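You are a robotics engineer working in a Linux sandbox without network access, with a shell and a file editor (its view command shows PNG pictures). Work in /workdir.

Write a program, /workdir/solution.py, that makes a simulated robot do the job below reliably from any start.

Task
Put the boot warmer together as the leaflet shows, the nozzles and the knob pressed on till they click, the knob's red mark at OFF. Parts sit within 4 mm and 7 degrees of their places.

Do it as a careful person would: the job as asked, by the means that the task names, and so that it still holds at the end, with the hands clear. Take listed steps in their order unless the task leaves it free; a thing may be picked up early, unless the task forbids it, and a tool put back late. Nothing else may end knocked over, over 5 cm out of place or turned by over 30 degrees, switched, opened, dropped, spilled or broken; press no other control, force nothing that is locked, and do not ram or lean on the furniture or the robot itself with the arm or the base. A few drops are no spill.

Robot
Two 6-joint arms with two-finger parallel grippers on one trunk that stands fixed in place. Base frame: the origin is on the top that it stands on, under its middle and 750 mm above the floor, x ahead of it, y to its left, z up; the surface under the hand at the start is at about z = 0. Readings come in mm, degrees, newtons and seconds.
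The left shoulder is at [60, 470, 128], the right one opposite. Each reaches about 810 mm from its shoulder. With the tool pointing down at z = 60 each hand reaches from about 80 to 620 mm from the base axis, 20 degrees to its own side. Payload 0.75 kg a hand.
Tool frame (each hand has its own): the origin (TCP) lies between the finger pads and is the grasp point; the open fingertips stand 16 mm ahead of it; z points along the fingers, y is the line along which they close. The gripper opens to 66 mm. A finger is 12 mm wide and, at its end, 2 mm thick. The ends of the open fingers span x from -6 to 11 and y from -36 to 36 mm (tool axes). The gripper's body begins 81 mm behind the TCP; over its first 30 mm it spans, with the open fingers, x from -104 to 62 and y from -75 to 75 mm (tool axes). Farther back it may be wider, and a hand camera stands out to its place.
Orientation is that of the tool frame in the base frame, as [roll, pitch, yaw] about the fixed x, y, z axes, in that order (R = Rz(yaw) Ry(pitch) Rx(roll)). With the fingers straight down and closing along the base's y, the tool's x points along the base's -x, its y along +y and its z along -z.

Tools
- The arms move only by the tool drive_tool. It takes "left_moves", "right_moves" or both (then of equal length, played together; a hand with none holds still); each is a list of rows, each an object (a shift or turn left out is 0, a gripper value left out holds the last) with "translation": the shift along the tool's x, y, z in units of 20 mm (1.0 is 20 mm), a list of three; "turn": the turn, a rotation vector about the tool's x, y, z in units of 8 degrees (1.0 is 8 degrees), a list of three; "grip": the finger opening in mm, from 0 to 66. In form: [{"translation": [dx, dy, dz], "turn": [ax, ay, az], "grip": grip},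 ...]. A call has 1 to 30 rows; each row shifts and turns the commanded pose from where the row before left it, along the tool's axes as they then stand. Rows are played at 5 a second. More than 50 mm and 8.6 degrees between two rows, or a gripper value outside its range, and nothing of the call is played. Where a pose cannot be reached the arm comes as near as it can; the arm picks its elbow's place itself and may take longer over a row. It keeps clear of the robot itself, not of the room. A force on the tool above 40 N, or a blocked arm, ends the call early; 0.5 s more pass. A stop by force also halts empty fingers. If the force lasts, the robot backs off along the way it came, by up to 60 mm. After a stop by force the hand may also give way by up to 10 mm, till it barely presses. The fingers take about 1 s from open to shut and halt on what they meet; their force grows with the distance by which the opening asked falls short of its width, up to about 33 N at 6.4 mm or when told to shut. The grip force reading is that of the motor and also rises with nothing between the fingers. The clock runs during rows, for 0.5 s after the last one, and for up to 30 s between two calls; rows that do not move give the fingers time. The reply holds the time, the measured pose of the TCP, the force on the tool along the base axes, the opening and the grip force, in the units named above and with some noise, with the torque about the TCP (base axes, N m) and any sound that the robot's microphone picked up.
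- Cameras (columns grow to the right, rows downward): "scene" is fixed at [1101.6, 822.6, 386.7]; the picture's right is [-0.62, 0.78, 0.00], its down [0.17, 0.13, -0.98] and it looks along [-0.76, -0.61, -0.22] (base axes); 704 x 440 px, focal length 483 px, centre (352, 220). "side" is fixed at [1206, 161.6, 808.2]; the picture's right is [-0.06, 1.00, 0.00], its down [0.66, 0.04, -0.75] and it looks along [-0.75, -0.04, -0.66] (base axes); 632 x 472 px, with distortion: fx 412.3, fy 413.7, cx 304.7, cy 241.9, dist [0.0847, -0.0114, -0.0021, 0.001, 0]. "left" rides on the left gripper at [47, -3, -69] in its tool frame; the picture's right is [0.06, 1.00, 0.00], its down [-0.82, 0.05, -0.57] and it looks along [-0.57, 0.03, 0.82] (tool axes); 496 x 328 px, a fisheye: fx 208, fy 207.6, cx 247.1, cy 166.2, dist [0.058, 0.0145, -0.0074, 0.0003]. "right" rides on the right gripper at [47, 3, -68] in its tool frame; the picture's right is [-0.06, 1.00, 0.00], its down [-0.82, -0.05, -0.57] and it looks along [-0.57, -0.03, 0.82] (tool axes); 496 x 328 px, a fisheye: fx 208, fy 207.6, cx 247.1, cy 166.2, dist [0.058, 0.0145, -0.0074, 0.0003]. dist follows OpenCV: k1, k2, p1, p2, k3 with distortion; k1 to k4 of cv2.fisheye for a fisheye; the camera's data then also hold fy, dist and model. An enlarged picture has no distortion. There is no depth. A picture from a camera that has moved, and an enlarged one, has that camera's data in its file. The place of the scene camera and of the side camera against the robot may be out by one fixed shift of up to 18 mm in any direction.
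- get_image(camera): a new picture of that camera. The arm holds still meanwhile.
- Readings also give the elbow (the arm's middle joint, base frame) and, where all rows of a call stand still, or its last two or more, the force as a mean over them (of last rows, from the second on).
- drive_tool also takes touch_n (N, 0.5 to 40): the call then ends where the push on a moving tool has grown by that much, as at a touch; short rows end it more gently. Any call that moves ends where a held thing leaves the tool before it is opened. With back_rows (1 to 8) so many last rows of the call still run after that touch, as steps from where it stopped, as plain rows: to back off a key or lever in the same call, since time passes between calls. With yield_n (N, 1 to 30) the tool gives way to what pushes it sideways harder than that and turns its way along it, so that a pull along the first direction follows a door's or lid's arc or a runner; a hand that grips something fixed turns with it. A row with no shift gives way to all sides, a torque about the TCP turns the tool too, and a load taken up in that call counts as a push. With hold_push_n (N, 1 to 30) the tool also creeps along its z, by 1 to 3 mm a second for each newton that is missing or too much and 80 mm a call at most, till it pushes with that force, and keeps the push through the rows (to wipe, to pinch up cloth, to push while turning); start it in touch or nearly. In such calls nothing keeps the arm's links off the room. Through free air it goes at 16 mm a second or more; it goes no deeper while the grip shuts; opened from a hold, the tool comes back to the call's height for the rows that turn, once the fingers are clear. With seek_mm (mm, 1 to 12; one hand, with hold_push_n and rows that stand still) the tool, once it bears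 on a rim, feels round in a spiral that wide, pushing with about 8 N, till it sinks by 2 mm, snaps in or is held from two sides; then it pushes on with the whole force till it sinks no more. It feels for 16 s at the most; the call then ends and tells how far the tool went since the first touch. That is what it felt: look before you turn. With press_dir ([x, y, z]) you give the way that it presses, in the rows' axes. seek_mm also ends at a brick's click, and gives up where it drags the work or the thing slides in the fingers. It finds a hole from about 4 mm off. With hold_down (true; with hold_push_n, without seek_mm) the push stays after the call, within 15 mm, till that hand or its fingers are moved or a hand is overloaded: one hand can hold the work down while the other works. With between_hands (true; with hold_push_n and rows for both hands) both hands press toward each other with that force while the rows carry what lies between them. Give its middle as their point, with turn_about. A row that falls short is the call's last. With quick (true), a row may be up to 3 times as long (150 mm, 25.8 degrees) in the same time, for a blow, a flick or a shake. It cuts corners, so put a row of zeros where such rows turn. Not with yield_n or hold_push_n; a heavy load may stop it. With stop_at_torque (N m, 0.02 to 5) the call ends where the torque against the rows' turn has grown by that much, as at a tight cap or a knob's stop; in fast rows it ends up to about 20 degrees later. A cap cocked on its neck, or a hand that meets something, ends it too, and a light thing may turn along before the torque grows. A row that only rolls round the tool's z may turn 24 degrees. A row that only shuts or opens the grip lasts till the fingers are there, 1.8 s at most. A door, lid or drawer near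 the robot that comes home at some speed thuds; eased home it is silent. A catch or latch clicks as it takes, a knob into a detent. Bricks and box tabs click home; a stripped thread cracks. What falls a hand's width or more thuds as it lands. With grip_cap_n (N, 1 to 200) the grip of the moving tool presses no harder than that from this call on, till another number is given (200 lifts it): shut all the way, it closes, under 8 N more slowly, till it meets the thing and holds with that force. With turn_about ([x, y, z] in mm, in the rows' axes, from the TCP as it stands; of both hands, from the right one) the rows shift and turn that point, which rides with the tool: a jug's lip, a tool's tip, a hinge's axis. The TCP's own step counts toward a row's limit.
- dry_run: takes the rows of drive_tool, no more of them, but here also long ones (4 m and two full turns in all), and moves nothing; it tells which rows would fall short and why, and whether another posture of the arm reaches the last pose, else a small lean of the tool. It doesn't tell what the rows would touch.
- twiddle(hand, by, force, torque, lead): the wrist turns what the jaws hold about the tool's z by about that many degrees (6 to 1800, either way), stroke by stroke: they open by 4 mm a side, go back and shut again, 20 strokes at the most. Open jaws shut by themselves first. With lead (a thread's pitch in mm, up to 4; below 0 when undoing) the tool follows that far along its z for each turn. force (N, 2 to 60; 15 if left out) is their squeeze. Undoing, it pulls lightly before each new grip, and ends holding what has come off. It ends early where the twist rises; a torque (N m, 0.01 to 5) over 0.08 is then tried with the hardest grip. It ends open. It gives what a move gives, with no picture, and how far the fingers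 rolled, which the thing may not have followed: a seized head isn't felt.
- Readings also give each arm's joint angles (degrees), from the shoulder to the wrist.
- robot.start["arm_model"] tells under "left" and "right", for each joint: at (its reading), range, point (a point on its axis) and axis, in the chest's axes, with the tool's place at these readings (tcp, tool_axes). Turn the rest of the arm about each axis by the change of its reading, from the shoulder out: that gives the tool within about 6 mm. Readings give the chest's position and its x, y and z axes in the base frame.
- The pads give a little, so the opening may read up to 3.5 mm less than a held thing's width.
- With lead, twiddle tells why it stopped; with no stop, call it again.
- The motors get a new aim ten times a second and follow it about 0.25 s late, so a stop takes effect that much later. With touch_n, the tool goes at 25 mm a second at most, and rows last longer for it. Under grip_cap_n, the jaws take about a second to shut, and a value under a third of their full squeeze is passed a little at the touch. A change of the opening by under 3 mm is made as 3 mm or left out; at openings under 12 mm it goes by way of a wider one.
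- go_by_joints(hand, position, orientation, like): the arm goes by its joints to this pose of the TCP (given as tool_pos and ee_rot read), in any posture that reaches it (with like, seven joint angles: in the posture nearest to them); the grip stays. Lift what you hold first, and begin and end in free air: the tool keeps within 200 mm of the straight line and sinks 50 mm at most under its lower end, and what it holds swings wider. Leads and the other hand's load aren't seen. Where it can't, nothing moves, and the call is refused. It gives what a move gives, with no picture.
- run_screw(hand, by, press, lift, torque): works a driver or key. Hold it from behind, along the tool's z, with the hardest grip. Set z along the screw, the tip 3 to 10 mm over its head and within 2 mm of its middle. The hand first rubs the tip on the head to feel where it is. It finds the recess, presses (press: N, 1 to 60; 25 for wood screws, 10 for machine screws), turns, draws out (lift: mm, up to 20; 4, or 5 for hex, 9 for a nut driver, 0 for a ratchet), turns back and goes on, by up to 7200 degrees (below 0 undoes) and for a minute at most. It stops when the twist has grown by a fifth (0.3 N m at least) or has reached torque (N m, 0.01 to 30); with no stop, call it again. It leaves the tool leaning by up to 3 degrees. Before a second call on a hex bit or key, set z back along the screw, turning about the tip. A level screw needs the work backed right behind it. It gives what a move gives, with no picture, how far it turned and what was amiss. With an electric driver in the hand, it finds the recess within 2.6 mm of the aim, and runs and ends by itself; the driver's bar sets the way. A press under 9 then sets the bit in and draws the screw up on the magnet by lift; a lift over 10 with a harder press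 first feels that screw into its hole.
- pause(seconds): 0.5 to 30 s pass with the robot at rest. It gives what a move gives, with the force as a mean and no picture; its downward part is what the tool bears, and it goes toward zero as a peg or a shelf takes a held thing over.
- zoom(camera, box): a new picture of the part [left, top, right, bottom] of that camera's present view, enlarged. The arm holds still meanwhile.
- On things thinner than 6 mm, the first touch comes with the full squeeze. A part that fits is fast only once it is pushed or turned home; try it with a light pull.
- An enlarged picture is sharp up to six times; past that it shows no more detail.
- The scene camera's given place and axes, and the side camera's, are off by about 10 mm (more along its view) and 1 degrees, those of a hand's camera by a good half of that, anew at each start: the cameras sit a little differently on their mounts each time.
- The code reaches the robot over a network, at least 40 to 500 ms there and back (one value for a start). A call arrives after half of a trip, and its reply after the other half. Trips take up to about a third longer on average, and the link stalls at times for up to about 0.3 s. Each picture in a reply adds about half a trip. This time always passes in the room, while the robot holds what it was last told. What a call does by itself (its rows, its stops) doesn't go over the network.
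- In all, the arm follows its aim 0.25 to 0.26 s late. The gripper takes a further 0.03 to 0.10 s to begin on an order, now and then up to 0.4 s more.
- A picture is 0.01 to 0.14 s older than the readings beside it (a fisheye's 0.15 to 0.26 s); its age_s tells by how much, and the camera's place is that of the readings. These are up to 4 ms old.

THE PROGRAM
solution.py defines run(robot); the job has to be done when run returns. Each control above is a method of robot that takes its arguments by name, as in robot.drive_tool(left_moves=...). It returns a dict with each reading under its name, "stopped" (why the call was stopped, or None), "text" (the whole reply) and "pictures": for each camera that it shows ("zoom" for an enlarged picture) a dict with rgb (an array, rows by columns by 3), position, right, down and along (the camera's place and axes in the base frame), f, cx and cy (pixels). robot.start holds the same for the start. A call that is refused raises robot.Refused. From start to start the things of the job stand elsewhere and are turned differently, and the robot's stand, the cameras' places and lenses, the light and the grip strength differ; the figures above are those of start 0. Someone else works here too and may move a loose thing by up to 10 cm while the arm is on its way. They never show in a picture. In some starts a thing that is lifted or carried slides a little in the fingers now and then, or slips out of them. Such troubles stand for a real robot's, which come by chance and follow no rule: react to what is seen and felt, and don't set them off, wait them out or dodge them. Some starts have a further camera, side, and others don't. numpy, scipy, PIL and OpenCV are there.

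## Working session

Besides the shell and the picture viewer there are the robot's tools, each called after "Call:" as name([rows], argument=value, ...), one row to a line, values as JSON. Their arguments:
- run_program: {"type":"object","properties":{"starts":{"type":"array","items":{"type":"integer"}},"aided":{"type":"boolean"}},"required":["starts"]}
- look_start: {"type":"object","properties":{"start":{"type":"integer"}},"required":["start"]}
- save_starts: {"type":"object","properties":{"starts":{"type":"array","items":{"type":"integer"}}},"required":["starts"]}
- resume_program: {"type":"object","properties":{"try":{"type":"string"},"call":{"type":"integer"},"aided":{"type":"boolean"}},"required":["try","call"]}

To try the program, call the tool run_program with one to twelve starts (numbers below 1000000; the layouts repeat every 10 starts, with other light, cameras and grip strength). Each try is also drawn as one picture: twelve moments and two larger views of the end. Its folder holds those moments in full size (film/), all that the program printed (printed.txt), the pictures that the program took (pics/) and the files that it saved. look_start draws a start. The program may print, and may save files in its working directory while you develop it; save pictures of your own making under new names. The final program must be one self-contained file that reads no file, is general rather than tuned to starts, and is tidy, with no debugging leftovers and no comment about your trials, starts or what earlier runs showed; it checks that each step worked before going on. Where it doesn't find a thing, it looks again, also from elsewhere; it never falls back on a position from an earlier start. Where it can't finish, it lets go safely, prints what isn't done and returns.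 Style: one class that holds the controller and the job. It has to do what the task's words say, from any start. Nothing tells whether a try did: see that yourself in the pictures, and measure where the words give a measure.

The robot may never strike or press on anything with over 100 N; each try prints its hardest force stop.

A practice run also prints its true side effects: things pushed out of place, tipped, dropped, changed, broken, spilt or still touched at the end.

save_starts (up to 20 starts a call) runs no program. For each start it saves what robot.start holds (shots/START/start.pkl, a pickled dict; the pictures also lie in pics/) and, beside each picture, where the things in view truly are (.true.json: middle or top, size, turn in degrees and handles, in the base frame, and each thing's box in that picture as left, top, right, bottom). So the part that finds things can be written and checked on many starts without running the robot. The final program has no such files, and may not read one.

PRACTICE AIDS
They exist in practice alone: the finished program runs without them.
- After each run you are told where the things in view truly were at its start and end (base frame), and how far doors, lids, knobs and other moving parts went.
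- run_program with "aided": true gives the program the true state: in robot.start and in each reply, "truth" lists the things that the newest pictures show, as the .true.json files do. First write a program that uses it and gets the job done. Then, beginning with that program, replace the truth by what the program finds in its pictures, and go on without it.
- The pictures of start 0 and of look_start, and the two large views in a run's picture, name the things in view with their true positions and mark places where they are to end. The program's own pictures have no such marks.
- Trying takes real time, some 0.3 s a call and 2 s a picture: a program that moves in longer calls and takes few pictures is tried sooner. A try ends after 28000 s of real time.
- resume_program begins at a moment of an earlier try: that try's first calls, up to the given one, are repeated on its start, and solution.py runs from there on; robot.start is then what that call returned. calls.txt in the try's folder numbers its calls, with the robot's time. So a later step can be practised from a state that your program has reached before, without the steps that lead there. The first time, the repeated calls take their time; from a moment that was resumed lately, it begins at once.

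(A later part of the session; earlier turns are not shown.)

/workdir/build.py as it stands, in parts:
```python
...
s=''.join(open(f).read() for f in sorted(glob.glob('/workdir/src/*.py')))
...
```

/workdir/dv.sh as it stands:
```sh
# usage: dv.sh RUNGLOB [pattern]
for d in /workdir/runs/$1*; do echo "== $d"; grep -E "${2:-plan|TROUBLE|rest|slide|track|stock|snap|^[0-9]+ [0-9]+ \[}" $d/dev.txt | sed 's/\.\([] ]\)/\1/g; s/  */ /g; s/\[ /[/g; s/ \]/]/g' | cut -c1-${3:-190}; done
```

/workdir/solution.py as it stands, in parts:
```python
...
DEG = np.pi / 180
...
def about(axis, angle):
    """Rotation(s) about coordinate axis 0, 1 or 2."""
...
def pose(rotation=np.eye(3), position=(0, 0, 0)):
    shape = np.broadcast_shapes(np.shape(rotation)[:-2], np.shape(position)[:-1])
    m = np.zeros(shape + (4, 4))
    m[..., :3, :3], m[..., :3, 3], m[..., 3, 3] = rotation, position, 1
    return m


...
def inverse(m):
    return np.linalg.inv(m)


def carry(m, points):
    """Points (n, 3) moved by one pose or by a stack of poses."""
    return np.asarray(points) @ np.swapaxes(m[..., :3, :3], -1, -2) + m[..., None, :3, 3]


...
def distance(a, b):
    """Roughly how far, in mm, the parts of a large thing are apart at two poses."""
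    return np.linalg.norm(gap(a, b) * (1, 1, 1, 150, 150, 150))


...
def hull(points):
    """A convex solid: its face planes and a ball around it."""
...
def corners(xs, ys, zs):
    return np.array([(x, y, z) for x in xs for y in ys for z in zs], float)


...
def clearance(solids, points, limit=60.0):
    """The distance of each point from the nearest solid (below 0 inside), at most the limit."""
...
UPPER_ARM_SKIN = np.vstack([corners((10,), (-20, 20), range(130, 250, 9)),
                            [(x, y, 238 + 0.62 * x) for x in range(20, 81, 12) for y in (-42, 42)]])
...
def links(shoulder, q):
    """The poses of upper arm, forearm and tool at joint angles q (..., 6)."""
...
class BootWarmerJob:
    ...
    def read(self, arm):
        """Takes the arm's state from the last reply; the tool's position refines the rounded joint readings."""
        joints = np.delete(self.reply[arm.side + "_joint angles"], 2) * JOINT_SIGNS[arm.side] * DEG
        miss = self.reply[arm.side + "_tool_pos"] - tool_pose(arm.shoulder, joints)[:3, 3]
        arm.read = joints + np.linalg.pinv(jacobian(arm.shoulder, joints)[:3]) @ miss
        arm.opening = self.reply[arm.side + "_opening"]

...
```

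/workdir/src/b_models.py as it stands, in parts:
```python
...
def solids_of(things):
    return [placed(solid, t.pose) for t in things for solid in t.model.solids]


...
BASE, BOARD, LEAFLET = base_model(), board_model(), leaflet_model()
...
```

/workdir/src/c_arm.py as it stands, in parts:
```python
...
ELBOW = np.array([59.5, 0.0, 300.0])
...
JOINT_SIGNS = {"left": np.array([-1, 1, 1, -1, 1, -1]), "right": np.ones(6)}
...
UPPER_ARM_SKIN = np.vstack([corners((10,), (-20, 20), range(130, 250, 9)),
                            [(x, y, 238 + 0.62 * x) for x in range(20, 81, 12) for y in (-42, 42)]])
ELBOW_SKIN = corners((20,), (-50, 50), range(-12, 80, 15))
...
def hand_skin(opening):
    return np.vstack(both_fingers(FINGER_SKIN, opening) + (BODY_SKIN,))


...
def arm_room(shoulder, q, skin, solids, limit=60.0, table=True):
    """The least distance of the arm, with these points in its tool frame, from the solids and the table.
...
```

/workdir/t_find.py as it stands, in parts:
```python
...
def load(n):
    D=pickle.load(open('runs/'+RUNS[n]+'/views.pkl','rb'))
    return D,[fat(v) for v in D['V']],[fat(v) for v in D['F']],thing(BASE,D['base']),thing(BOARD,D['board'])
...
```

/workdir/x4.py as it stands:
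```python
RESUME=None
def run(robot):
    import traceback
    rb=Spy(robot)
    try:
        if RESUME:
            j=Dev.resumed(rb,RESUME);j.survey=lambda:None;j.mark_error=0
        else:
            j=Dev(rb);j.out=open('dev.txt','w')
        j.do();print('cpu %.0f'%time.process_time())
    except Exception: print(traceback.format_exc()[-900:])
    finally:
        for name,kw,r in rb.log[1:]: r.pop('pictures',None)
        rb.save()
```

Call:
run_program(starts=[160,161,176,163,165], aided=true)

```text
start 160: the program ran to its end; ended at 1105 s after 541 calls; force stops 0; side effects: none; picture: runs/052_start160/film.png
truly, at the start (base frame, mm): long air tube middle [170.0, -210.0, 83.0], turned -155.0 degrees; short air tube middle [291.0, -51.0, 62.0], turned 45.0 degrees; short air tube middle [546.0, 204.0, 62.0], turned 45.0 degrees; long air tube middle [568.0, 270.0, 92.0], turned -6.0 degrees; boot nozzle middle [318.0, -248.0, 25.0], turned 130.0 degrees; mitten nozzle middle [393.0, -178.0, 18.0], turned 8.0 degrees; mitten nozzle middle [620.0, 133.0, 28.0], turned 47.0 degrees; boot nozzle middle [655.0, 202.0, 43.0], turned 45.0 degrees; timer knob middle [358.0, 217.0, 10.0], turned 33.0 degrees; empty cider bottle middle [85.0, 792.0, 200.0], turned -45.0 degrees; empty drink can middle [148.0, 912.0, 111.0], turned -23.0 degrees; boot warmer base middle [442.0, 53.0, 46.0], turned 45.0 degrees; warmer parts board middle [421.0, 74.0, 15.0], turned 45.0 degrees; yellow t-shirt middle [555.0, 599.0, 34.0], its own corners (two of the hem, then the upper outer ends) [[581.0, 663.0, 1.0], [578.0, 594.0, 1.0], [470.0, 528.0, 1.0], [510.0, 620.0, 1.0]], the middle of its top edge [529.0, 602.0, 64.0], 17% lying open;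 empty drink can middle [141.0, 1018.0, 111.0], turned -67.0 degrees; boot warmer leaflet middle [156.0, 241.0, 133.0], turned 42.0 degrees
truly, at the end (base frame, mm): long air tube middle [355.0, 5.0, 140.0], turned 77.0 degrees; short air tube middle [445.0, 95.0, 110.0], turned -19.0 degrees; short air tube middle [399.0, 50.0, 110.0], turned 11.0 degrees; long air tube middle [490.0, 141.0, 140.0], turned -35.0 degrees; boot nozzle middle [355.0, 5.0, 236.0], turned -129.0 degrees; mitten nozzle middle [399.0, 50.0, 179.0], turned -178.0 degrees; mitten nozzle middle [445.0, 95.0, 179.0], turned 93.0 degrees; boot nozzle middle [491.0, 141.0, 236.0], turned 62.0 degrees; timer knob middle [469.0, 26.0, 67.0], turned 45.0 degrees; yellow t-shirt middle [555.0, 599.0, 34.0], its own corners (two of the hem, then the upper outer ends) [[581.0, 663.0, 1.0], [578.0, 594.0, 1.0], [470.0, 528.0, 1.0], [510.0, 620.0, 1.0]], the middle of its top edge [529.0, 602.0, 64.0], 17% lying open; boot warmer leaflet middle [156.0, 241.0, 133.0], turned 42.0 degrees
done: the boot warmer is put together

start 161: the simulator could not run this start; take another

start 176: the program ran to its end; ended at 1562 s after 682 calls; force stops 0; side effects: none; picture: runs/052_start176/film.png
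truly, at the start (base frame, mm): long air tube middle [262.0, -271.0, 83.0], turned -26.0 degrees; short air tube middle [193.0, -2.0, 62.0], turned -162.0 degrees; short air tube middle [546.0, 204.0, 62.0], turned 45.0 degrees; long air tube middle [585.0, 154.0, 92.0], turned 58.0 degrees; boot nozzle middle [276.0, -180.0, 34.0], turned 108.0 degrees; mitten nozzle middle [411.0, -181.0, 19.0], turned -43.0 degrees; mitten nozzle middle [667.0, 112.0, 18.0], turned 58.0 degrees; boot nozzle middle [710.0, 148.0, 24.0], turned -17.0 degrees; timer knob middle [440.0, 209.0, 19.0], turned -104.0 degrees; boot warmer leaflet middle [216.0, 279.0, 133.0], turned 45.0 degrees; boot warmer base middle [442.0, 53.0, 46.0], turned 45.0 degrees; warmer parts board middle [421.0, 74.0, 15.0], turned 45.0 degrees
truly, at the end (base frame, mm): long air tube middle [355.0, 5.0, 140.0], turned -124.0 degrees; short air tube middle [445.0, 95.0, 110.0], turned 122.0 degrees; short air tube middle [399.0, 51.0, 110.0], turned 108.0 degrees; long air tube middle [489.0, 141.0, 140.0], turned 25.0 degrees; boot nozzle middle [355.0, 5.0, 236.0], turned -126.0 degrees; mitten nozzle middle [399.0, 51.0, 179.0], turned -87.0 degrees; mitten nozzle middle [445.0, 95.0, 179.0], turned 174.0 degrees; boot nozzle middle [489.0, 141.0, 236.0], turned 59.0 degrees; timer knob middle [469.0, 26.0, 67.0], turned 45.0 degrees; boot warmer leaflet middle [213.0, 273.0, 133.0], turned 46.0 degrees; yellow t-shirt middle [555.0, 599.0, 34.0], its own corners (two of the hem, then the upper outer ends) [[581.0, 663.0, 1.0], [578.0, 594.0, 1.0], [470.0, 528.0, 1.0], [510.0, 620.0, 1.0]], the middle of its top edge [529.0, 602.0, 64.0], 17% lying open
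done: the boot warmer is put together

start 163: the program ran to its end; ended at 1377 s after 690 calls; force stops 0; side effects: none; picture: runs/052_start163/film.png
truly, at the start (base frame, mm): long air tube middle [157.0, -204.0, 18.0], turned 143.0 degrees; short air tube middle [263.0, 55.0, 62.0], turned 157.0 degrees; short air tube middle [584.0, 35.0, 53.0], turned -81.0 degrees; long air tube middle [682.0, 134.0, 83.0], turned -64.0 degrees; boot nozzle middle [229.0, -238.0, 25.0], turned 176.0 degrees; mitten nozzle middle [360.0, -108.0, 28.0], turned 117.0 degrees; mitten nozzle middle [545.0, 206.0, 46.0], turned -156.0 degrees; boot nozzle middle [744.0, 189.0, 25.0], turned -45.0 degrees; timer knob middle [490.0, 246.0, 19.0], turned 10.0 degrees; boot warmer leaflet middle [177.0, 235.0, 133.0], turned 30.0 degrees; boot warmer base middle [442.0, 53.0, 46.0], turned 45.0 degrees; warmer parts board middle [421.0, 74.0, 15.0], turned 45.0 degrees
truly, at the end (base frame, mm): long air tube middle [355.0, 6.0, 140.0], turned -92.0 degrees; short air tube middle [445.0, 95.0, 110.0], turned -176.0 degrees; short air tube middle [400.0, 51.0, 110.0], turned -48.0 degrees; long air tube middle [491.0, 141.0, 140.0], turned -129.0 degrees; boot nozzle middle [355.0, 6.0, 236.0], turned 89.0 degrees; mitten nozzle middle [400.0, 51.0, 179.0], turned -112.0 degrees; mitten nozzle middle [445.0, 95.0, 179.0], turned -149.0 degrees; boot nozzle middle [491.0, 141.0, 236.0], turned 71.0 degrees; timer knob middle [469.0, 26.0, 67.0], turned 45.0 degrees; yellow t-shirt middle [555.0, 599.0, 34.0], its own corners (two of the hem, then the upper outer ends) [[581.0, 663.0, 1.0], [578.0, 594.0, 1.0], [470.0, 528.0, 1.0], [510.0, 620.0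, 1.0]], the middle of its top edge [529.0, 602.0, 64.0], 17% lying open; boot warmer leaflet middle [177.0, 236.0, 133.0], turned 30.0 degrees
setback: stopped in row 4 (left hand): the arm was blocked (upper arm on something outside); the commanded pose is now the measured one
setback: stopped in row 5 (left hand): the arm was blocked (upper arm on something outside); the commanded pose is now the measured one
done: the boot warmer is put together

start 165: the program ran to its end; ended at 1429 s after 626 calls; force stops 0; side effects: none; picture: runs/052_start165/film.png
truly, at the start (base frame, mm): long air tube middle [204.0, -120.0, 92.0], turned 143.0 degrees; short air tube middle [338.0, 142.0, 62.0], turned -20.0 degrees; short air tube middle [733.0, 172.0, 53.0], turned -87.0 degrees; long air tube middle [567.0, 234.0, 92.0], turned 53.0 degrees; boot nozzle middle [240.0, -242.0, 25.0], turned -81.0 degrees; mitten nozzle middle [340.0, -104.0, 28.0], turned -37.0 degrees; mitten nozzle middle [604.0, 36.0, 19.0], turned -153.0 degrees; boot nozzle middle [655.0, 202.0, 43.0], turned 45.0 degrees; timer knob middle [443.0, 200.0, 19.0], turned -53.0 degrees; boot warmer leaflet middle [185.0, 269.0, 133.0], turned 36.0 degrees; boot warmer base middle [442.0, 53.0, 46.0], turned 45.0 degrees; warmer parts board middle [421.0, 74.0, 15.0], turned 45.0 degrees
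truly, at the end (base frame, mm): long air tube middle [354.0, 5.0, 140.0], turned 37.0 degrees; short air tube middle [444.0, 95.0, 110.0], turned 4.0 degrees; short air tube middle [399.0, 50.0, 110.0], turned -71.0 degrees; long air tube middle [490.0, 141.0, 140.0], turned 59.0 degrees; boot nozzle middle [355.0, 5.0, 236.0], turned -149.0 degrees; mitten nozzle middle [399.0, 50.0, 179.0], turned 176.0 degrees; mitten nozzle middle [445.0, 95.0, 179.0], turned 84.0 degrees; boot nozzle middle [490.0, 141.0, 236.0], turned 40.0 degrees; timer knob middle [468.0, 26.0, 67.0], turned 43.0 degrees; boot warmer leaflet middle [182.0, 269.0, 133.0], turned 36.0 degrees; yellow t-shirt middle [555.0, 599.0, 34.0], its own corners (two of the hem, then the upper outer ends) [[581.0, 663.0, 1.0], [578.0, 594.0, 1.0], [470.0, 528.0, 1.0], [510.0, 620.0, 1.0]], the middle of its top edge [529.0, 602.0, 64.0], 17% lying open
done: the boot warmer is put together
```

```bash
cd /workdir; sh dv.sh 052 "straighten|TROUBLE|unseen|snap|plan (mit|boot)" 200; echo; grep -B8 -A1 "TROUBLE" runs/052_start163/dev.txt | sed 's/\.\([] ]\)/\1/g; s/  */ /g; s/\[ /[/g; s/ \]/]/g' | cut -c1-210
```

```text
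== /workdir/runs/052_start160
205 452 plan mitten nozzle m-2.0 at [397 -180 19]L right seat tilt55 z18 b3 sk0 op61 q[25 35 90 44 77 55]
255 548 push 18 off [-0.52 -1.49 0.5] [0.1 0.36 -0.18] F [3 3.7 19.1] op 38.8 heard: snap
259 553 plan mitten nozzle m-9.1 at [622 134 28]L left PINCH tilt100 z16 b15 sk15 op63 q[-31 47 56 -7 49 -65]
287 646 plan mitten nozzle m-2.4 at [215 79 18]L left seat tilt55 z18 b3 sk0 op61 q[-51 30 102 -50 68 -64]
323 714 straighten (array([-0.16, -8.74]), np.float64(9.362742993057026), array([-4.55, -3.41, -2.37, -1.43, -2.44, -3.7 , -5.4]))
334 730 push 18 off [0.11 1.31 -0.15] [0.45 -0.49 -0.11] F [-1.1 1.2 19.7] op 39.1 heard: snap
424 889 plan boot nozzle m-0.7 at [323 -251 26]L right seat tilt45 z42 b0 sk0 op66 q[16 22 115 44 71 40]
463 962 push 22 off [-0.77 -1.42 0.17] [-0.14 -0.24 0.16] F [0.2 -1.1 26.2] op 48.4 heard: snap
467 967 plan boot nozzle m-1.0 at [655 204 43] left seat tilt45 z42 b0 sk0 op66 q[-17 44 68 -42 35 61]
512 1046 straighten (array([-9.39, 6.19]), np.float64(13.360163817160895), array([-3.61, -2.5 , -1.41, -0.34, -1.41, -2.47, -3.58]))
524 1065 push 22 off [-2.04 1.53 -0.35] [0.01 0.29 -0.07] F [-4 2.7 21.3] op 47.7 heard: snap
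== /workdir/runs/052_start163
104 241 push 18 off [-0.21 -0.18 -0.35] [-0.25 -0.17 0.08] F [-3 4.2 16.7] op 30.6 heard: snap
216 432 plan mitten nozzle m-3.0 at [544 202 46] left seat tilt25 z31 b3 sk0 op61 q[-21 36 76 -25 57 71]
263 517 straighten (array([4 , -13.49]), np.float64(12.024527349804316), array([-4 , -2.93, -1.9 , -0.82, -1.8 , -2.86, -4]))
275 536 push 22 off [0.89 0.63 0.26] [0.07 -0.14 0.16] F [0.3 0.6 22.2] op 38.7 heard: snap
279 542 plan mitten nozzle m-3.8 at [359 -112 28]L right seat tilt75 z18 b3 sk0 op61 q[49 43 65 2 98 1]
325 621 push 22 off [0.63 -2.42 -0.17] [-0.74 -0.16 -0.19] F [0.6 1.9 19.9] op 39.3 heard: snap
348 669 TROUBLE stopped in row 4 (left hand): the arm was blocked (upper arm on something outside); the commanded pose is now the measured one
427 842 TROUBLE stopped in row 5 (left hand): the arm was blocked (upper arm on something outside); the commanded pose is now the measured one
491 964 plan boot nozzle m-1.6 at [227 -242 25]L right seat tilt55 z42 b0 sk0 op66 q[63 22 109 -12 83 -19]
562 1085 push 22 off [-0.34 0.09 0.09] [0.46 0.37 0.11] F [1.4 0.8 18.7] op 47.2 heard: snap
566 1090 plan boot nozzle m-13.7 at [744 185 25]L left PINCH tilt69 z43 b8 sk28 op66 q[-26 62 36 13 37 125]
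579 1134 plan boot nozzle m-11.0 at [744 185 25]L left PINCH tilt64 z43 b6 sk22 op66 q[-27 64 34 22 38 111]
610 1211 plan boot nozzle m-1.0 at [633 341 35] left seat tilt45 z42 b0 sk0 op66 q[-2 36 85 -55 40 85]
660 1291 push 22 off [0.25 -0.33 0.02] [-0.35 -0.08 0.15] F [0.6 -0.7 23.2] op 47.2 heard: snap
== /workdir/runs/052_start165
110 282 push 22 off [-0.04 0.08 0.56] [-0.03 -0.18 0] F [1.5 -0.2 18.3] op 30.7 heard: snap
175 432 plan boot nozzle m-3.4 at [662 196 43] left PINCH tilt37 z43 b1 sk0 op66 q[-25 45 62 1 36 -2]
204 525 plan boot nozzle m-0.4 at [662 196 43] left PINCH tilt37 z43 b0 sk0 op66 q[-25 45 62 3 36 -5]
279 679 plan mitten nozzle m-3.3 at [345 -109 28]L right seat tilt55 z18 b7 sk0 op61 q[35 29 100 55 64 36]
315 755 straighten (array([11.52, 1.2]), np.float64(11.839881817304985), array([-inf, -3.41, -2.3 , -1.32, -2.4 , -3.83, -6.42]))
327 775 push 22 off [-0.93 -1.11 0.31] [0.21 0.23 -0.01] F [2.1 -0.1 19.9] op 39.1 heard: snap
331 781 plan mitten nozzle m-8.9 at [611 29 19]L right PINCH tilt50 flip z46 b9 sk22 op63 q[35 62 44 51 32 -69]
361 884 plan mitten nozzle m-2.1 at [96 34 42] left seat tilt45 z18 b3 sk0 op61 q[-69 40 81 -38 87 133]
406 981 push 18 off [0.39 1.68 0.25] [0.18 -0.5 -0.48] F [0.7 0 17.2] op 38.9 heard: snap
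491 1154 plan boot nozzle m-0.9 at [641 337 35] left seat tilt45 z42 b0 sk0 op66 q[-3 37 82 -53 40 83]
527 1219 push 18 off [0.33 0.13 0.26] [0.12 0.09 0.1] F [-1.1 1.4 20.4] op 47.0 heard: snap
531 1224 plan boot nozzle m-1.5 at [244 -247 25]L right seat tilt55 z42 b0 sk0 op66 q[65 20 113 -21 78 -22]
596 1344 push 18 off [-0.07 -1.13 0.64] [0.57 0.39 -0.55] F [1.2 2.6 17.9] op 48.1 heard: snap
== /workdir/runs/052_start176
64 169 plan boot nozzle m-3.6 at [275 -182 34]L right PINCH tilt45 z42 b0 sk0 op66 q[29 11 131 65 50 48]
84 246 plan boot nozzle m-0.6 at [275 -182 34]L right PINCH tilt45 z42 b0 sk0 op66 q[29 11 131 65 50 48]
172 450 push 18 off [0.18 -1.09 -0.04] [-0.32 -0.13 -0.1] F [4.6 -5.6 22.9] op 31.1 heard: snap
266 643 plan mitten nozzle m-2.2 at [410 -183 19]L right seat tilt55 z18 b3 sk0 op61 q[26 21 116 74 36 72]
334 784 push 26 off [-0.3 -0.24 0.13] [-0.33 -0.67 0.32] F [0 0.2 23.3] op 38.9 heard: snap
338 790 plan mitten nozzle m-15.8 at [668 110 18]L left PINCH tilt57 flip z46 b14 sk13 op63 q[-29 51 59 -12 28 -1]
362 851 plan mitten nozzle m-13.2 at [668 110 18]L left PINCH tilt55 flip z16 b7 sk6 op63 q[-28 59 43 -15 34 8]
373 893 plan mitten nozzle m-9.9 at [668 110 18]L left seat tilt55 flip z18 b3 sk0 op61 q[-28 60 42 -16 34 15]
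373 893 plan boot nozzle m-10.6 at [711 145 24]L left PINCH tilt92 flip z43 b14 sk4 op58 q[-29 59 40 10 38 -101]
398 964 plan mitten nozzle m-6.8 at [668 110 18]L left PINCH tilt52 flip z16 b7 sk7 op63 q[-30 57 49 -8 26 2]
422 1025 plan mitten nozzle m-2.0 at [508 255 45] left seat tilt45 z31 b3 sk0 op61 q[-10 28 100 -58 51 108]
468 1109 push 22 off [-0.45 1.11 -0.48] [0.31 -0.24 -0.24] F [-0.2 0.6 22.8] op 39.3 heard: snap
545 1265 plan boot nozzle m-1.1 at [20 -150 34] right seat tilt45 z42 b0 sk0 op66 q[72 11 128 52 62 -132]
584 1345 straighten (array([7.4 , 8.95]), np.float64(10.983125867566855), array([-3.85, -2.83, -2.02, -1.29, -2.23, -2.92, -3.78]))
597 1368 push 26 off [0.52 0.07 -0.38] [0.03 0 0.01] F [-0.9 -0.9 26.2] op 48.3 heard: snap
601 1373 plan boot nozzle m-1.9 at [359 230 25]L left seat tilt45 z42 b6 sk0 op66 q[-17 10 137 -85 40 -70]
642 1460 straighten (array([-6.6 , 4.98]), np.float64(8.8882777341355), array([-3.65, -2.59, -1.49, -0.47, -1.53, -2.63, -3.68]))
653 1478 push 18 off [-2.11 -0.19 -0.54] [-0.16 0.25 0.05] F [-1.1 0.1 17.3] op 48.5 heard: snap

321 616 push 7 off [0.6 -1.86 5.32] [0.03 -0.35 -0.27] F [-1.1 -1.9 8.4] op 39.3 
322 618 push 11 off [0.79 -2.27 5.12] [0.05 -0.29 -0.22] F [-1.3 -1.7 12.4] op 39.3 
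323 619 push 15 off [0.52 -2.5 4.3] [-0.23 -0.06 -0.19] F [-1.4 -0.2 15.3] op 39.3 
324 620 push 18 off [0.51 -2.49 3.91] [-0.18 -0.53 -0.06] F [0.9 2 17.7] op 39.3 
325 621 push 22 off [0.63 -2.42 -0.17] [-0.74 -0.16 -0.19] F [0.6 1.9 19.9] op 39.3 heard: snap
329 626 seated score 0.86 n146 moved [2.04 0.07 0.73] [0.17 0.05 0] vs seat [1.75 -1 0.73] lean [-0.05 -0.16] #72
329 626 plan long tube m-3.2 at [682 130 83] left seat tilt55 z75 b6 sk0 op52 q[-25 47 61 -36 21 43]
333 644 pick score 0.65 n136 moved [0.8 2.45 2.19] [0.14 -0.18 -0] #73
348 669 TROUBLE stopped in row 4 (left hand): the arm was blocked (upper arm on something outside); the commanded pose is now the measured one
360 692 track base 1.1 score 0.59 n1118
--
397 780 joint score 0.72 n231 moved [-0.01 -0.11 -0] [0.26 -0.66 -0.01] vs seat [0.86 1.12 22.83] lean [0.35 -0.84] #83
403 790 above off [0.46 -0.35 28.3] [0.25 -0.06 -0.15] F [-0.6 -0.6 -1.6] op 30.2
404 793 entry off [0.46 1.39 14.11] [-0.16 -0.49 0.34] F [0 -0.3 0] op 30.2 
406 797 push 3 off [0.91 0.73 1.18] [0.31 -0.11 -0.14] F [2 -0.7 -0.7] op 30.2 
407 798 push 7 off [1.03 0.33 0.47] [0.49 0.11 -0.39] F [1.8 1.9 1] op 30.2 
411 803 seated score 0.83 n200 moved [-0.26 -0.37 0.15] [0.07 -0.29 0] vs seat [-0.07 -0.31 0.15] lean [-0.26 0.16] #86
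411 803 plan long tube m-3.2 at [682 130 83] left seat tilt55 z75 b6 sk0 op52 q[-25 47 61 -36 21 42]
415 822 pick score 0.68 n136 moved [0.93 2.37 2.02] [0.24 -0.26 0] #87
427 842 TROUBLE stopped in row 5 (left hand): the arm was blocked (upper arm on something outside); the commanded pose is now the measured one
441 880 track base 1.0 score 0.57 n1118
```

```bash
cd /workdir && cat > tmp/q2.py <<'E'
import sys,pickle,numpy as np
sys.path.insert(0,'/workdir')
src=open('/workdir/solution.py').read();exec(src)
import __main__
log=pickle.load(open('/workdir/runs/052_start163/log.pkl','rb'))
st=pickle.load(open('/workdir/runs/052_start163/s329.pkl','rb'))
arm=st['arms'][0];lf=st['leaflet'];lf.model=LEAFLET
print('offsets',arm.offsets/DEG,'play',arm.play,'leaf',lf.pose[:3,3],np.arctan2(lf.pose[1,0],lf.pose[0,0])/DEG, 'base',st['base'].pose[:3,3])
print([t for t in log[0][2]['truth'] if 'leaf' in t['name']])
for k in list(range(331,350))+list(range(414,429)):
    n,kw,r=log[k]
    if n=='drive_tool' and 'left_moves' in kw:
        q=np.delete(r['left_joint angles'],2)*JOINT_SIGNS['left']*DEG+arm.offsets
        print(k,len(kw['left_moves']),r['left_tool_pos'],(q/DEG).round(1),'room %.1f'%arm_room(arm.shoulder,q,hand_skin(52),solids_of([lf]),30.0,False),r['left_wrist_force'],r['stopped'] and 'STOP',[ (t['centre'],t['yaw']) for t in r.get('truth') or [] if 'leaf' in t['name']])
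E
python3 tmp/q2.py; sed -n 95,103p src/f_plan.py; grep -n "def arm_room" -A22 src/c_arm.py; grep -n "def leaflet_model" -A26 src/b_models.py; grep -n "def blockers_of" -A10 src/*.py;  grep -n "def stages_of" -A6 src/*.py
```

```text
offsets [ 0.35 -0.03 -0.27 -1.37  0.85  1.06] play [1.34 1.31 2.18 1.32 1.43 0.5 ] leaf [176.65 232.13   0.  ] 29.638756694881916 base [441.07  49.37   9.  ]
[{'name': 'boot warmer leaflet', 'centre': [177.0, 235.0, 133.0], 'size': [420.0, 193.0, 265.0], 'yaw': 30.0, 'tilt': 0, 'foot_top_z': [0.0, 265.0]}]
332 30 [644.8, 157.1, 106.3] [-24.   36.4  75.5 -44.8  19.3  52.5] room 26.5 [3.8, -0.1, -0.3] None []
334 7 [661.2, 149.7, 91.6] [-24.2  41.2  69.5 -39.6  20.1  47. ] room 29.1 [-0.2, 0.0, 0.5] None []
335 4 [663.1, 147.2, 94.9] [-24.6  41.1  69.5 -39.7  18.6  47.2] room 30.0 [-2.3, 0.5, -0.9] None []
336 4 [661.5, 146.5, 94.1] [-24.6  41.1  69.4 -39.7  19.3  47.2] room 30.0 [-3.0, 0.6, -0.8] None []
337 4 [662.9, 147.8, 94.7] [-24.5  41.1  69.4 -39.1  19.   46.6] room 30.0 [0.8, 0.1, -0.2] None []
338 4 [662.7, 147.7, 94.9] [-24.5  41.1  69.4 -39.   19.   46.5] room 30.0 [-1.3, 0.3, -0.9] None []
339 4 [662.9, 147.5, 95.6] [-24.5  41.1  69.3 -39.2  19.   47. ] room 30.0 [-0.7, 1.2, 0.1] None []
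340 4 [663.4, 147.9, 95.9] [-24.5  41.1  69.3 -38.6  18.9  46.2] room 30.0 [-0.1, 0.2, -1.0] None []
341 9 [682.2, 134.3, 99.6] [-24.8  45.6  61.  -35.5  20.8  43.1] room 19.5 [-1.0, 0.0, 1.5] None []
342 7 [677.2, 134.9, 87.1] [-24.9  45.8  62.1 -35.4  21.3  42.1] room 18.7 [-7.6, 3.7, 2.2] None []
343 4 [679.3, 134.5, 90.6] [-24.9  45.9  61.6 -35.2  21.1  42. ] room 19.3 [-3.9, 1.0, 2.0] None []
344 5 [679.4, 133.6, 91.0] [-24.9  45.9  61.6 -36.   21.   43.6] room 19.3 [-5.0, 2.4, 1.9] None []
345 6 [680.0, 132.9, 93.5] [-24.9  45.9  61.2 -36.3  21.1  43.1] room 19.5 [-0.6, 0.8, 1.9] None []
346 6 [678.5, 134.2, 89.2] [-24.9  46.   61.5 -35.1  21.5  42.2] room 19.6 [-5.2, 2.3, 2.2] None []
347 5 [680.0, 133.5, 91.9] [-24.9  46.   61.3 -35.5  21.1  42.4] room 19.7 [-2.2, 0.7, 2.4] None []
348 6 [678.3, 133.7, 90.6] [-24.9  45.8  61.9 -36.6  20.9  43.9] room 18.8 [-3.0, 2.3, -0.9] STOP []
349 1 [679.0, 134.3, 92.4] [-24.9  45.6  61.9 -36.3  20.9  43.5] room 18.3 [-1.1, 0.6, 0.1] None []
414 30 [649.0, 161.7, 110.5] [-23.5  36.4  74.7 -43.2  19.9  51.2] room 26.5 [2.6, -0.5, -0.8] None []
416 7 [660.3, 145.7, 91.9] [-24.6  41.3  69.4 -39.7  19.7  47.4] room 30.0 [-0.9, -0.2, -0.8] None []
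417 4 [664.3, 149.2, 94.1] [-24.4  41.3  69.4 -39.3  18.7  46.7] room 29.7 [-1.4, 0.7, -1.6] None []
418 4 [663.5, 147.5, 96.4] [-24.4  41.2  68.8 -39.1  19.9  46.5] room 30.0 [2.8, -1.2, -0.9] None []
419 4 [663.3, 147.3, 95.8] [-24.4  41.2  69.  -39.9  19.7  47.7] room 30.0 [1.7, -0.3, -1.1] None []
420 4 [662.3, 148.2, 94.2] [-24.4  41.2  69.  -38.3  20.2  46.5] room 30.0 [-3.0, 1.5, -1.5] None []
421 4 [662.6, 147.2, 95.2] [-24.5  41.2  69.1 -39.2  19.4  46.6] room 30.0 [-2.7, 0.5, -0.8] None []
422 4 [663.1, 146.6, 96.2] [-24.5  41.2  68.9 -39.1  19.5  46.7] room 30.0 [1.2, 0.1, -0.9] None []
423 9 [678.7, 133.9, 94.7] [-24.9  45.4  62.1 -36.8  20.8  43.9] room 17.6 [-0.7, -0.3, 0.3] None []
424 6 [681.7, 133.7, 95.5] [-24.9  46.   60.7 -34.5  21.5  41.7] room 20.0 [-6.7, 2.9, 2.2] None []
425 6 [681.2, 132.7, 94.5] [-24.9  46.   61.  -36.   21.   43.2] room 19.9 [-5.2, 1.8, 1.6] None []
426 6 [679.0, 133.4, 89.9] [-24.9  46.1  61.2 -34.8  21.7  41.8] room 20.0 [-7.3, 2.7, 1.2] None []
427 5 [679.0, 133.6, 91.9] [-24.9  45.8  61.7 -36.3  21.1  43.7] room 18.9 [-0.9, 0.4, -0.3] STOP []
428 1 [679.3, 133.4, 93.5] [-24.9  45.7  61.7 -36.7  21.   44. ] room 18.7 [1.3, -1.7, 1.3] None []


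def hindrances(shoulder, tools, opening, hurdles):
    """For each hurdle, what it costs the grasps at these tool poses; inf where it is in the way."""
    q, skin = posture(shoulder, stages_of(tools)), hand_skin(opening)
    rooms = [(h, arm_room(shoulder, q, skin, h.solids, 30.0, False).min(-1)) for h in hurdles]
    return [np.where(room > 1.5, h.weight * (np.exp(-room / 7) - np.exp(-30 / 7)), np.inf) for h, room in rooms]


109:def arm_room(shoulder, q, skin, solids, limit=60.0, table=True):
110-    """The least distance of the arm, with these points in its tool frame, from the solids and the table.
111-
112-    Near the shoulder and the elbow the arm strays less, so there a distance counts for more."""
113-    upper, fore, tool = links(shoulder, q)
114-    points = carry(tool, skin)
115-    inner = np.concatenate([carry(upper, UPPER_ARM_SKIN), carry(fore, ELBOW_SKIN)], -2)
116-    room = np.min([clearance(solids, points, limit).min(-1), 2 * clearance(solids, inner, limit / 2).min(-1),
117-                   (clearance(solids, carry(fore, FOREARM_SPINE), limit + 36) - FOREARM_RADII).min(-1)], axis=0)
118-    return np.minimum(room, points[..., 2].min(-1)) if table else room
119-
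120-
121-def pointing(heading, tilt, roll=0.0):
122-    """Tool axes with the fingers tilted from straight down toward the heading, the camera underneath."""
123-    return about(2, heading) @ about(1, np.pi - tilt) @ about(2, roll)
124-
125-
126-def friction(shoulder, q):
127-    """For each joint, the middle and half the width of the band in which its aim leaves it at rest."""
128-    _, fore, tool = links(shoulder, q)
129-    out = unit((fore[:3, 3] + FOREARM * fore[:3, 2] - shoulder) * (1, 1, 0))
130-    weight = tool[:3, 3] - 120 * tool[:3, 2]
131-    from_shoulder, from_elbow = (weight - shoulder) @ out / 450, (weight - fore[:3, 3]) @ out / 320
105:def leaflet_model():
106-    """The leaflet on its leaning stand, facing its own -y. It can be carried by the middle of its top edge."""
107-    face = np.array([(-211, -96, 4.5), (211, -96, 4.5), (211, 55, 267), (-211, 55, 267)])
108-    foot = corners((-210, 210), (-96, 97), (0, 4))
109-    ridge = [corner + about(0, a) @ (0, 2, 0) - 2 * UP for corner in face[2:] for a in np.arange(0, 181, 30) * DEG]
110-    skin = np.vstack([np.linspace(a, b, 22) for a, b in loop(face) + loop(foot[[0, 2, 6, 4]])])
111-    handle = pose(about(0, 150 * DEG), (0, 45.5, 246))
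112-    return shape(lines=loop(face), solids=[hull(np.vstack([face[:2], ridge, foot]))], name="leaflet", tint="pale",
113-                 spots=face.mean(0) + 0.85 * (face - face.mean(0)), skin=skin,
114-                 holds=np.array([handle, handle @ pose(about(2, np.pi))]))
115-
116-
117-BASE, BOARD, LEAFLET = base_model(), board_model(), leaflet_model()
118-BOARD_FROM_BASE, BOARD_CORE = shift((0, 30, 0)), np.array([270, 80, np.inf])
src/f_plan.py:156:def blockers_of(way):
src/f_plan.py-157-    """The loose things that a way of taking a part counts on being cleared away."""
src/f_plan.py-158-    return [h.owner for (at, scene), hold in zip(way.stations, way.holds) for h, cost in
src/f_plan.py-159-            zip(scene.hurdles, hindrances(way.arm.shoulder, at @ hold, way.opening, scene.hurdles)) if cost > h.price]
src/f_plan.py-160-
src/f_plan.py-161-
src/f_plan.py-162-def nuisance(t, ways):
src/f_plan.py-163-    """How much a thing, where it is, hinders these ways of taking other parts."""
src/f_plan.py-164-    return sum(hindrances(way.arm.shoulder, at @ hold, way.opening, [hurdle_of(t)])[0]
src/f_plan.py-165-               for way in ways for (at, _), hold in zip(way.stations, way.holds))
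src/f_plan.py-166-
src/f_plan.py:72:def stages_of(tools):
src/f_plan.py-73-    """The poses that the hand passes through at a grasp: in it, on the way out, and lifted."""
src/f_plan.py-74-    return np.stack([tools, tools @ shift(-STANDOFF / 2 * UP), tools @ shift(-STANDOFF * UP),
src/f_plan.py-75-                     shift(LIFT * UP) @ tools], -3)
src/f_plan.py-76-
src/f_plan.py-77-
src/f_plan.py-78-def reach_ease(shoulder, tools, opening):
```

```bash
cd /workdir && cat > tmp/q3.py <<'E'
import sys,pickle,glob,os,re,numpy as np
exec(open('/workdir/solution.py').read())
out=[]
for d in sorted(glob.glob('/workdir/runs/0[2-5]*_start*')):
    if not os.path.exists(d+'/log.pkl'): continue
    ss=sorted(glob.glob(d+'/s[0-9]*.pkl'),key=lambda f:int(re.findall(r's(\d+)\.pkl',f)[0]))
    if not ss: continue
    try: log=pickle.load(open(d+'/log.pkl','rb'))
    except Exception as e: continue
    ns=[int(re.findall(r's(\d+)\.pkl',f)[0]) for f in ss]
    if ns[0]>130 or ns[-1]>len(log): continue
    for i,f in enumerate(ss):
        try: st=pickle.load(open(f,'rb'))
        except Exception: continue
        arm=st['arms'][0];lf=st['leaflet'].pose
        if distance(lf,st['leaflet_home'])>10: continue
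        ridge=carry(lf,np.linspace((-211,55,267),(211,55,267),423))
        best=None
        for k in range(ns[i],ns[i+1] if i+1<len(ns) else len(log)-60):
            n,kw,r=log[k]
            if n!='drive_tool' or 'left_moves' not in kw: continue
            q=np.delete(r['left_joint angles'],2)*JOINT_SIGNS['left']*DEG+arm.offsets
            if q[1]<35*DEG: continue
            up=links(arm.shoulder,q)[0];p=carry(inverse(up),ridge)
            room=clearance([hull(carry(lf,np.vstack([corners((-211,211),(53,57),(265,267)),corners((-210,210),(-96,97),(0,))])))],carry(up,UPPER_ARM_SKIN),60.).min()
            if best is None or room<best[0]:
                at=[p[abs(p[:,1]-y).argmin()][[0,2]].round() if abs(p[:,1]-y).min()<2 else None for y in(-42,-20,0,20)]
                best=(round(float(room),1),d.split('/')[-1],k,(q[:3]/DEG).round(1),r['left_wrist_force'],at)
        if best and best[0]<22: out.append(best)
for o in sorted(out,key=lambda o:o[0]): print(*o)
E
python3 tmp/q3.py 2>&1 | sed 's/array//g; s/\.\([],]\)/\1/g; s/  */ /g' | cut -c1-200 | head -50
```

```text
6.1 023_start24 367 [-34. 49.5 51.5] [-1.1, 1.0, -0.7] [([ 19, 237]), ([ 22, 240]), ([ 25, 244]), ([ 28, 247])]
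6.3 027_start49 130 [-47.4 44.9 49.1] [-0.7, 2.4, -0.6] [([ 18, 214]), ([ 18, 214]), ([ 18, 214]), ([ 18, 214])]
6.9 023_start28 105 [-40.6 45.9 49.6] [1.3, -1.5, 0.4] [([ 15, 216]), ([ 19, 220]), ([ 23, 223]), ([ 26, 227])]
7.5 022_start5 75 [-54.6 49.2 35.9] [-1.5, 0.5, -1.0] [([ 18, 234]), ([ 18, 234]), ([ 18, 234]), ([ 18, 234])]
8.1 027_start49 366 [-29.5 44.8 59. ] [-0.1, 0.5, -0.1] [([ 14, 211]), ([ 20, 216]), ([ 24, 220]), ([ 29, 225])]
8.2 026_start48 496 [-33.7 45.4 55.1] [-3.4, 2.7, -0.7] [([ 15, 214]), ([ 21, 220]), ([ 27, 225]), ([ 32, 231])]
8.3 023_start28 305 [-33.7 46. 54.5] [-3.2, 1.9, -0.8] [([ 16, 217]), ([ 22, 223]), ([ 27, 228]), ([ 32, 234])]
8.7 032_start126 131 [-11.1 44.8 54.4] [2.1, 0.0, 0.0] [([ 48, 244]), ([ 59, 255]), ([ 69, 264]), ([ 79, 275])]
9.4 028_start58 325 [-33.9 45.4 55.4] [1.5, -1.4, -0.2] [([ 18, 216]), ([ 24, 222]), ([ 29, 227]), ([ 34, 233])]
9.9 052_start163 426 [-24.9 46.1 61.2] [-7.3, 2.7, 1.2] [([ 57, 260]), ([ 68, 271]), ([ 78, 281]), ([ 88, 292])]
10.3 052_start163 347 [-24.9 46. 61.3] [-2.2, 0.7, 2.4] [([ 58, 260]), ([ 69, 271]), ([ 79, 281]), ([ 89, 292])]
10.5 021_start3 321 [-24.9 45.9 62. ] [-1.5, 0.8, 2.1] [([ 58, 259]), ([ 68, 271]), ([ 78, 281]), ([ 88, 291])]
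10.5 027_start53 428 [-24.9 45.9 61.7] [-1.7, 1.4, 2.9] [([ 57, 259]), ([ 68, 270]), ([ 78, 280]), ([ 88, 290])]
10.5 028_start55 87 [-54.2 47.9 38.5] [-2.1, 3.6, -1.5] [([ 23, 233]), ([ 23, 233]), ([ 23, 233]), ([ 23, 233])]
10.6 043_start133 310 [-25. 46. 62.6] [-6.1, 1.7, 1.2] [([ 57, 259]), ([ 68, 270]), ([ 78, 280]), ([ 88, 290])]
10.7 028_start57 139 [-8.1 45.9 53.2] [-4.4, -0.6, -0.8] [([ 28, 228]), ([ 36, 237]), ([ 44, 245]), ([ 51, 253])]
11.6 052_start163 454 [-25.1 45.5 57.4] [3.2, -0.4, 0.6] [([ 56, 255]), ([ 66, 265]), ([ 76, 275]), ([ 85, 284])]
11.8 027_start53 201 [-19.7 44.8 59.4] [2.2, -2.1, 1.4] [([ 71, 266]), ([ 84, 279]), ([ 96, 292]), None]
12.0 025_start40 110 [-46. 46.3 46.9] [2.7, -3.3, 0.7] [([ 24, 226]), ([ 25, 227]), ([ 25, 227]), ([ 25, 228])]
12.3 025_start33 280 [-25.2 45.5 56.9] [-0.9, 0.1, 0.0] [([ 60, 259]), ([ 71, 271]), ([ 81, 281]), ([ 91, 291])]
12.3 043_start143 304 [-25.2 45.5 57. ] [1.3, 0.1, 0.5] [([ 60, 259]), ([ 71, 270]), ([ 81, 280]), ([ 90, 290])]
12.4 028_start58 80 [-40.2 43.9 38.7] [1.0, -1.6, 2.0] [([ 22, 215]), ([ 27, 219]), ([ 30, 222]), ([ 34, 226])]
12.4 052_start165 80 [-54.2 47.2 39.8] [-2.3, 4.2, -1.2] [([ 26, 232]), ([ 26, 232]), ([ 26, 232]), ([ 26, 232])]
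12.6 028_start57 91 [-14.7 46.4 67.2] [3.1, -0.7, -0.1] [([ 23, 225]), ([ 29, 232]), ([ 34, 237]), ([ 40, 243])]
13.0 023_start20 228 [-32. 46. 58.9] [2.8, -2.3, 0.2] [([ 23, 224]), ([ 27, 228]), ([ 31, 232]), ([ 35, 237])]
13.6 043_start143 84 [-48.7 45.2 45.5] [3.6, -2.2, 0.2] [([ 46, 244]), ([ 50, 247]), ([ 53, 250]), ([ 55, 253])]
13.9 025_start33 73 [-49.2 45.4 40.3] [2.6, -3.4, 1.1] [([ 46, 244]), ([ 49, 247]), ([ 52, 250]), ([ 54, 253])]
13.9 028_start50 77 [-45.6 45.7 40.3] [2.7, -3.6, 0.5] [([ 26, 225]), ([ 26, 226]), ([ 27, 226]), ([ 27, 227])]
14.0 022_start7 72 [-55.9 45.7 46.8] [0.7, -1.9, -0.9] [([ 45, 245]), ([ 39, 238]), ([ 34, 233]), ([ 28, 228])]
14.0 023_start24 200 [-34. 46.8 52.3] [-0.9, 0.1, 0.3] [([ 31, 236]), ([ 34, 239]), ([ 37, 242]), ([ 39, 245])]
14.2 023_start20 83 [-46.6 45.6 40.5] [4.0, -4.5, 1.5] [([ 27, 226]), ([ 28, 227]), ([ 28, 227]), ([ 28, 227])]
14.2 026_start47 92 [-14.8 45.5 69. ] [3.0, -0.7, 0.4] [([ 22, 221]), ([ 28, 228]), ([ 34, 233]), ([ 39, 239])]
14.4 021_start3 71 [-48.9 45. 41.4] [3.7, -3.7, 0.9] [([ 47, 243]), ([ 50, 246]), ([ 53, 249]), ([ 55, 252])]
14.4 025_start40 280 [-30.6 45.5 58.6] [-0.6, 0.4, -0.4] [([ 25, 224]), ([ 30, 228]), ([ 34, 233]), ([ 38, 237])]
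14.6 043_start133 80 [-48.7 45.3 41.3] [3.9, -5.3, 0.7] [([ 45, 243]), ([ 49, 246]), ([ 51, 249]), ([ 54, 252])]
14.7 043_start143 206 [-13.7 43.5 70.3] [0.2, 0.1, -0.6] [([ 94, 280]), ([110, 296]), None, None]
14.8 021_start7 73 [-55.1 45.4 46.5] [-2.1, 3.1, -2.2] [([ 44, 243]), ([ 39, 237]), ([ 34, 232]), ([ 28, 227])]
14.9 021_start7 107 [-33.2 44.5 55.9] [3.2, -2.7, 0.0] [([ 28, 222]), ([ 29, 223]), ([ 29, 223]), ([ 30, 224])]
14.9 028_start58 627 [-14.2 46.6 73.4] [1.7, 0.1, 1.6] [([ 33, 238]), ([ 46, 251]), ([ 58, 264]), None]
14.9 052_start163 76 [-49.4 45.7 41.2] [3.4, -4.7, 0.4] [([ 44, 244]), ([ 47, 247]), ([ 50, 250]), ([ 52, 252])]
15.2 026_start47 139 [-48.8 44.4 49.9] [3.4, -4.2, 2.7] [([ 39, 233]), ([ 36, 230]), ([ 32, 227]), ([ 29, 223])]
15.2 052_start160 270 [-30.7 45.3 59.6] [-0.1, -0.1, -0.6] [([ 26, 223]), ([ 31, 228]), ([ 35, 232]), ([ 39, 237])]
15.3 021_start3 183 [-13.1 43.3 70.8] [0.7, -0.4, -0.8] [([ 95, 281]), ([112, 296]), None, None]
15.4 027_start53 85 [-48.9 44.7 45.9] [-1.8, 2.3, -0.2] [([ 47, 242]), ([ 50, 245]), ([ 53, 248]), ([ 56, 251])]
15.5 025_start33 188 [-13.5 43.3 70.4] [-2.9, 0.3, -0.4] [([ 95, 281]), ([112, 297]), None, None]
15.5 052_start160 77 [-46.4 45.2 41.8] [3.7, -4.9, 0.9] [([ 29, 226]), ([ 29, 226]), ([ 30, 227]), ([ 30, 227])]
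15.7 026_start45 106 [-57.8 46.4 48.7] [0.9, -2.9, -0.4] [([ 37, 241]), ([ 36, 240]), ([ 36, 239]), ([ 35, 238])]
15.8 027_start50 105 [-46.1 45. 49.4] [0.5, -0.2, 4.9] [([ 28, 225]), ([ 28, 225]), ([ 29, 226]), ([ 29, 226])]
16.0 025_start22 192 [-35.1 45. 56.2] [2.8, -1.2, -0.3] [([ 30, 227]), ([ 32, 229]), ([ 34, 231]), ([ 36, 233])]
16.3 028_start58 587 [-14.4 47.2 62.3] [-5.8, 2.5, 1.1] [([ 25, 232]), ([ 38, 246]), ([ 50, 259]), None]
```

```bash
cd /workdir && cat allplan.sh; cat t_sim.py | head -60; nproc
```

```text
(python3 t_sim.py ${1:-0 1 12 4 3} > tmp/o1 2>&1 &  python3 t_sim.py ${2:-5 7 8 9 6} > tmp/o2 2>&1; wait); cat tmp/o1 tmp/o2 | sed 's/\.\([] ]\)/\1/g; s/  */ /g'
from t_plan import *
BootWarmerJob.note=lambda *a,**k:None
def describe(w):
    h=w.holds[0];t=w.part.pose@h
    return f"{w.part.model.name[:5]} {w.arm.side[0]} m{w.merit:.1f} tilt{np.arccos(-h[2,2])/DEG:.0f}{' flip' if h[2,0]>0 else ''} z{aim_of(h)[2]:.0f} b{np.linalg.norm(h[:3,3]-aim_of(h)):.0f} op{w.opening:.0f} {middle_of(w.part).round()[:2]}{'' if standing(w.part) else 'L'} sk{np.arcsin(abs(h[2,1]))/DEG:.0f} q{(posture(w.arm.shoulder,t)/DEG).round()[1:]}"
class Sim(BootWarmerJob):
    def note(s,*a,**k): pass
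    def pick(s,w):
        s.w=w;w.arm.held=w.part;g=inverse(w.holds[0]);aim=aim_of(w.holds[0])
        w.arm.grasp=twist(np.r_[0,0,0,turn_of(swing(g[:3,2],unit(g[:3,2]*(1,0,1))))],carry(g,[aim])[0])@g
    def put_on(s,arm,seat):
        p=arm.held;p.seat=seat;p.pose=seat_pose(seat);arm.held=None
        if s.w.merit<-4.5: print(' put',describe(s.w))
    def set_down(s,arm,ways=()):
        t=time.time();p=arm.held;d=describe(s.w);p.pose=s.find_rest(arm,ways);p.price+=2;arm.held=None
        print(' clear' if ways else ' stage',d,'->',middle_of(p).round()[:2],p.pose[:3,2].round(1),'%.0fs'%(time.time()-t))
    def move_leaflet(s,sl):
        t=time.time();s.leaflet.price+=3;s.leaflet.pose=sl.path[-1]
        print(' leaflet m%.1f'%sl.merit,sl.arm.side,sl.path[-1][:2,3].round(),round(yaw(sl.path[-1])),'for',ways and describe(ways[0]),'%.0fs'%(time.time()-t))
if __name__=='__main__':
  for n in map(int,sys.argv[1:]):
    j=job(n);j.__class__=Sim;j.leaflet_home=j.leaflet.pose;t0=time.time();print('==',n)
    for k in range(22):
        if not j.undone(): break
        try: j.advance(j.undone()[0])
        except Trouble as e: print(' TROUBLE',e);break
    if distance(j.leaflet.pose,j.leaflet_home)>20: j.move_leaflet(j.find_slide([j.leaflet_home],()))
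    print(' steps',k,'%.0fs'%(time.time()-t0))
2
```

```bash
cd /workdir && sed -i 's/except Trouble as e/except RuntimeError as e/' t_sim.py && head -12 t_plan.py | cut -c1-200; time sh allplan.sh > tmp/before.txt; python3 - <<'E'
p='src/c_arm.py';s=open(p).read()
old='''                            [(x, y, 238 + 0.62 * x) for x in range(20, 81, 12) for y in (-42, 42)]])'''
new='''                            [(x, y, 238 + 0.62 * x) for x in range(20, 81, 12) for y in (-42, 42)],
                            [ELBOW + about(1, a * DEG) @ (28, y, 0) for a in range(0, 91, 22) for y in (-20, 0, 20)]])'''
assert old in s
open(p,'w').write(s.replace(old,new))
E
python3 build.py x_log.py x_dev.py x4.py; python3 - <<'E'
exec(open('/workdir/solution.py').read())
print(UPPER_ARM_SKIN[-15:][1::3])
E
```

```text
from dev import *
MODELS={m.name:m for m in KIT}
class Rb:
    start=pickle.load(open('shots/3/start.pkl','rb'))
def job(n):
    P,leaf=pickle.load(open(f'tmp/parts{n}.pkl','rb'));j=BootWarmerJob(Rb())
    j.base,j.board,j.leaflet=thing(BASE,B),thing(BOARD,B@BOARD_FROM_BASE),thing(LEAFLET,leaf);j.surveyed=True
    j.parts=[thing(MODELS[m],p) for m,p in P]
    for a in j.arms: a.read=PARKED.copy();a.aim=PARKED.copy();a.opening=66
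    return j
def describe(w):
    h=w.hold;t=w.part.pose@h
[[ 87.5    0.   300.  ]
 [ 85.46   0.   289.51]
 [ 79.64   0.   280.55]
 [ 70.89   0.   274.42]
 [ 60.48   0.   272.02]]
real	0m0.813s
user	0m1.332s
sys	0m0.156s
```

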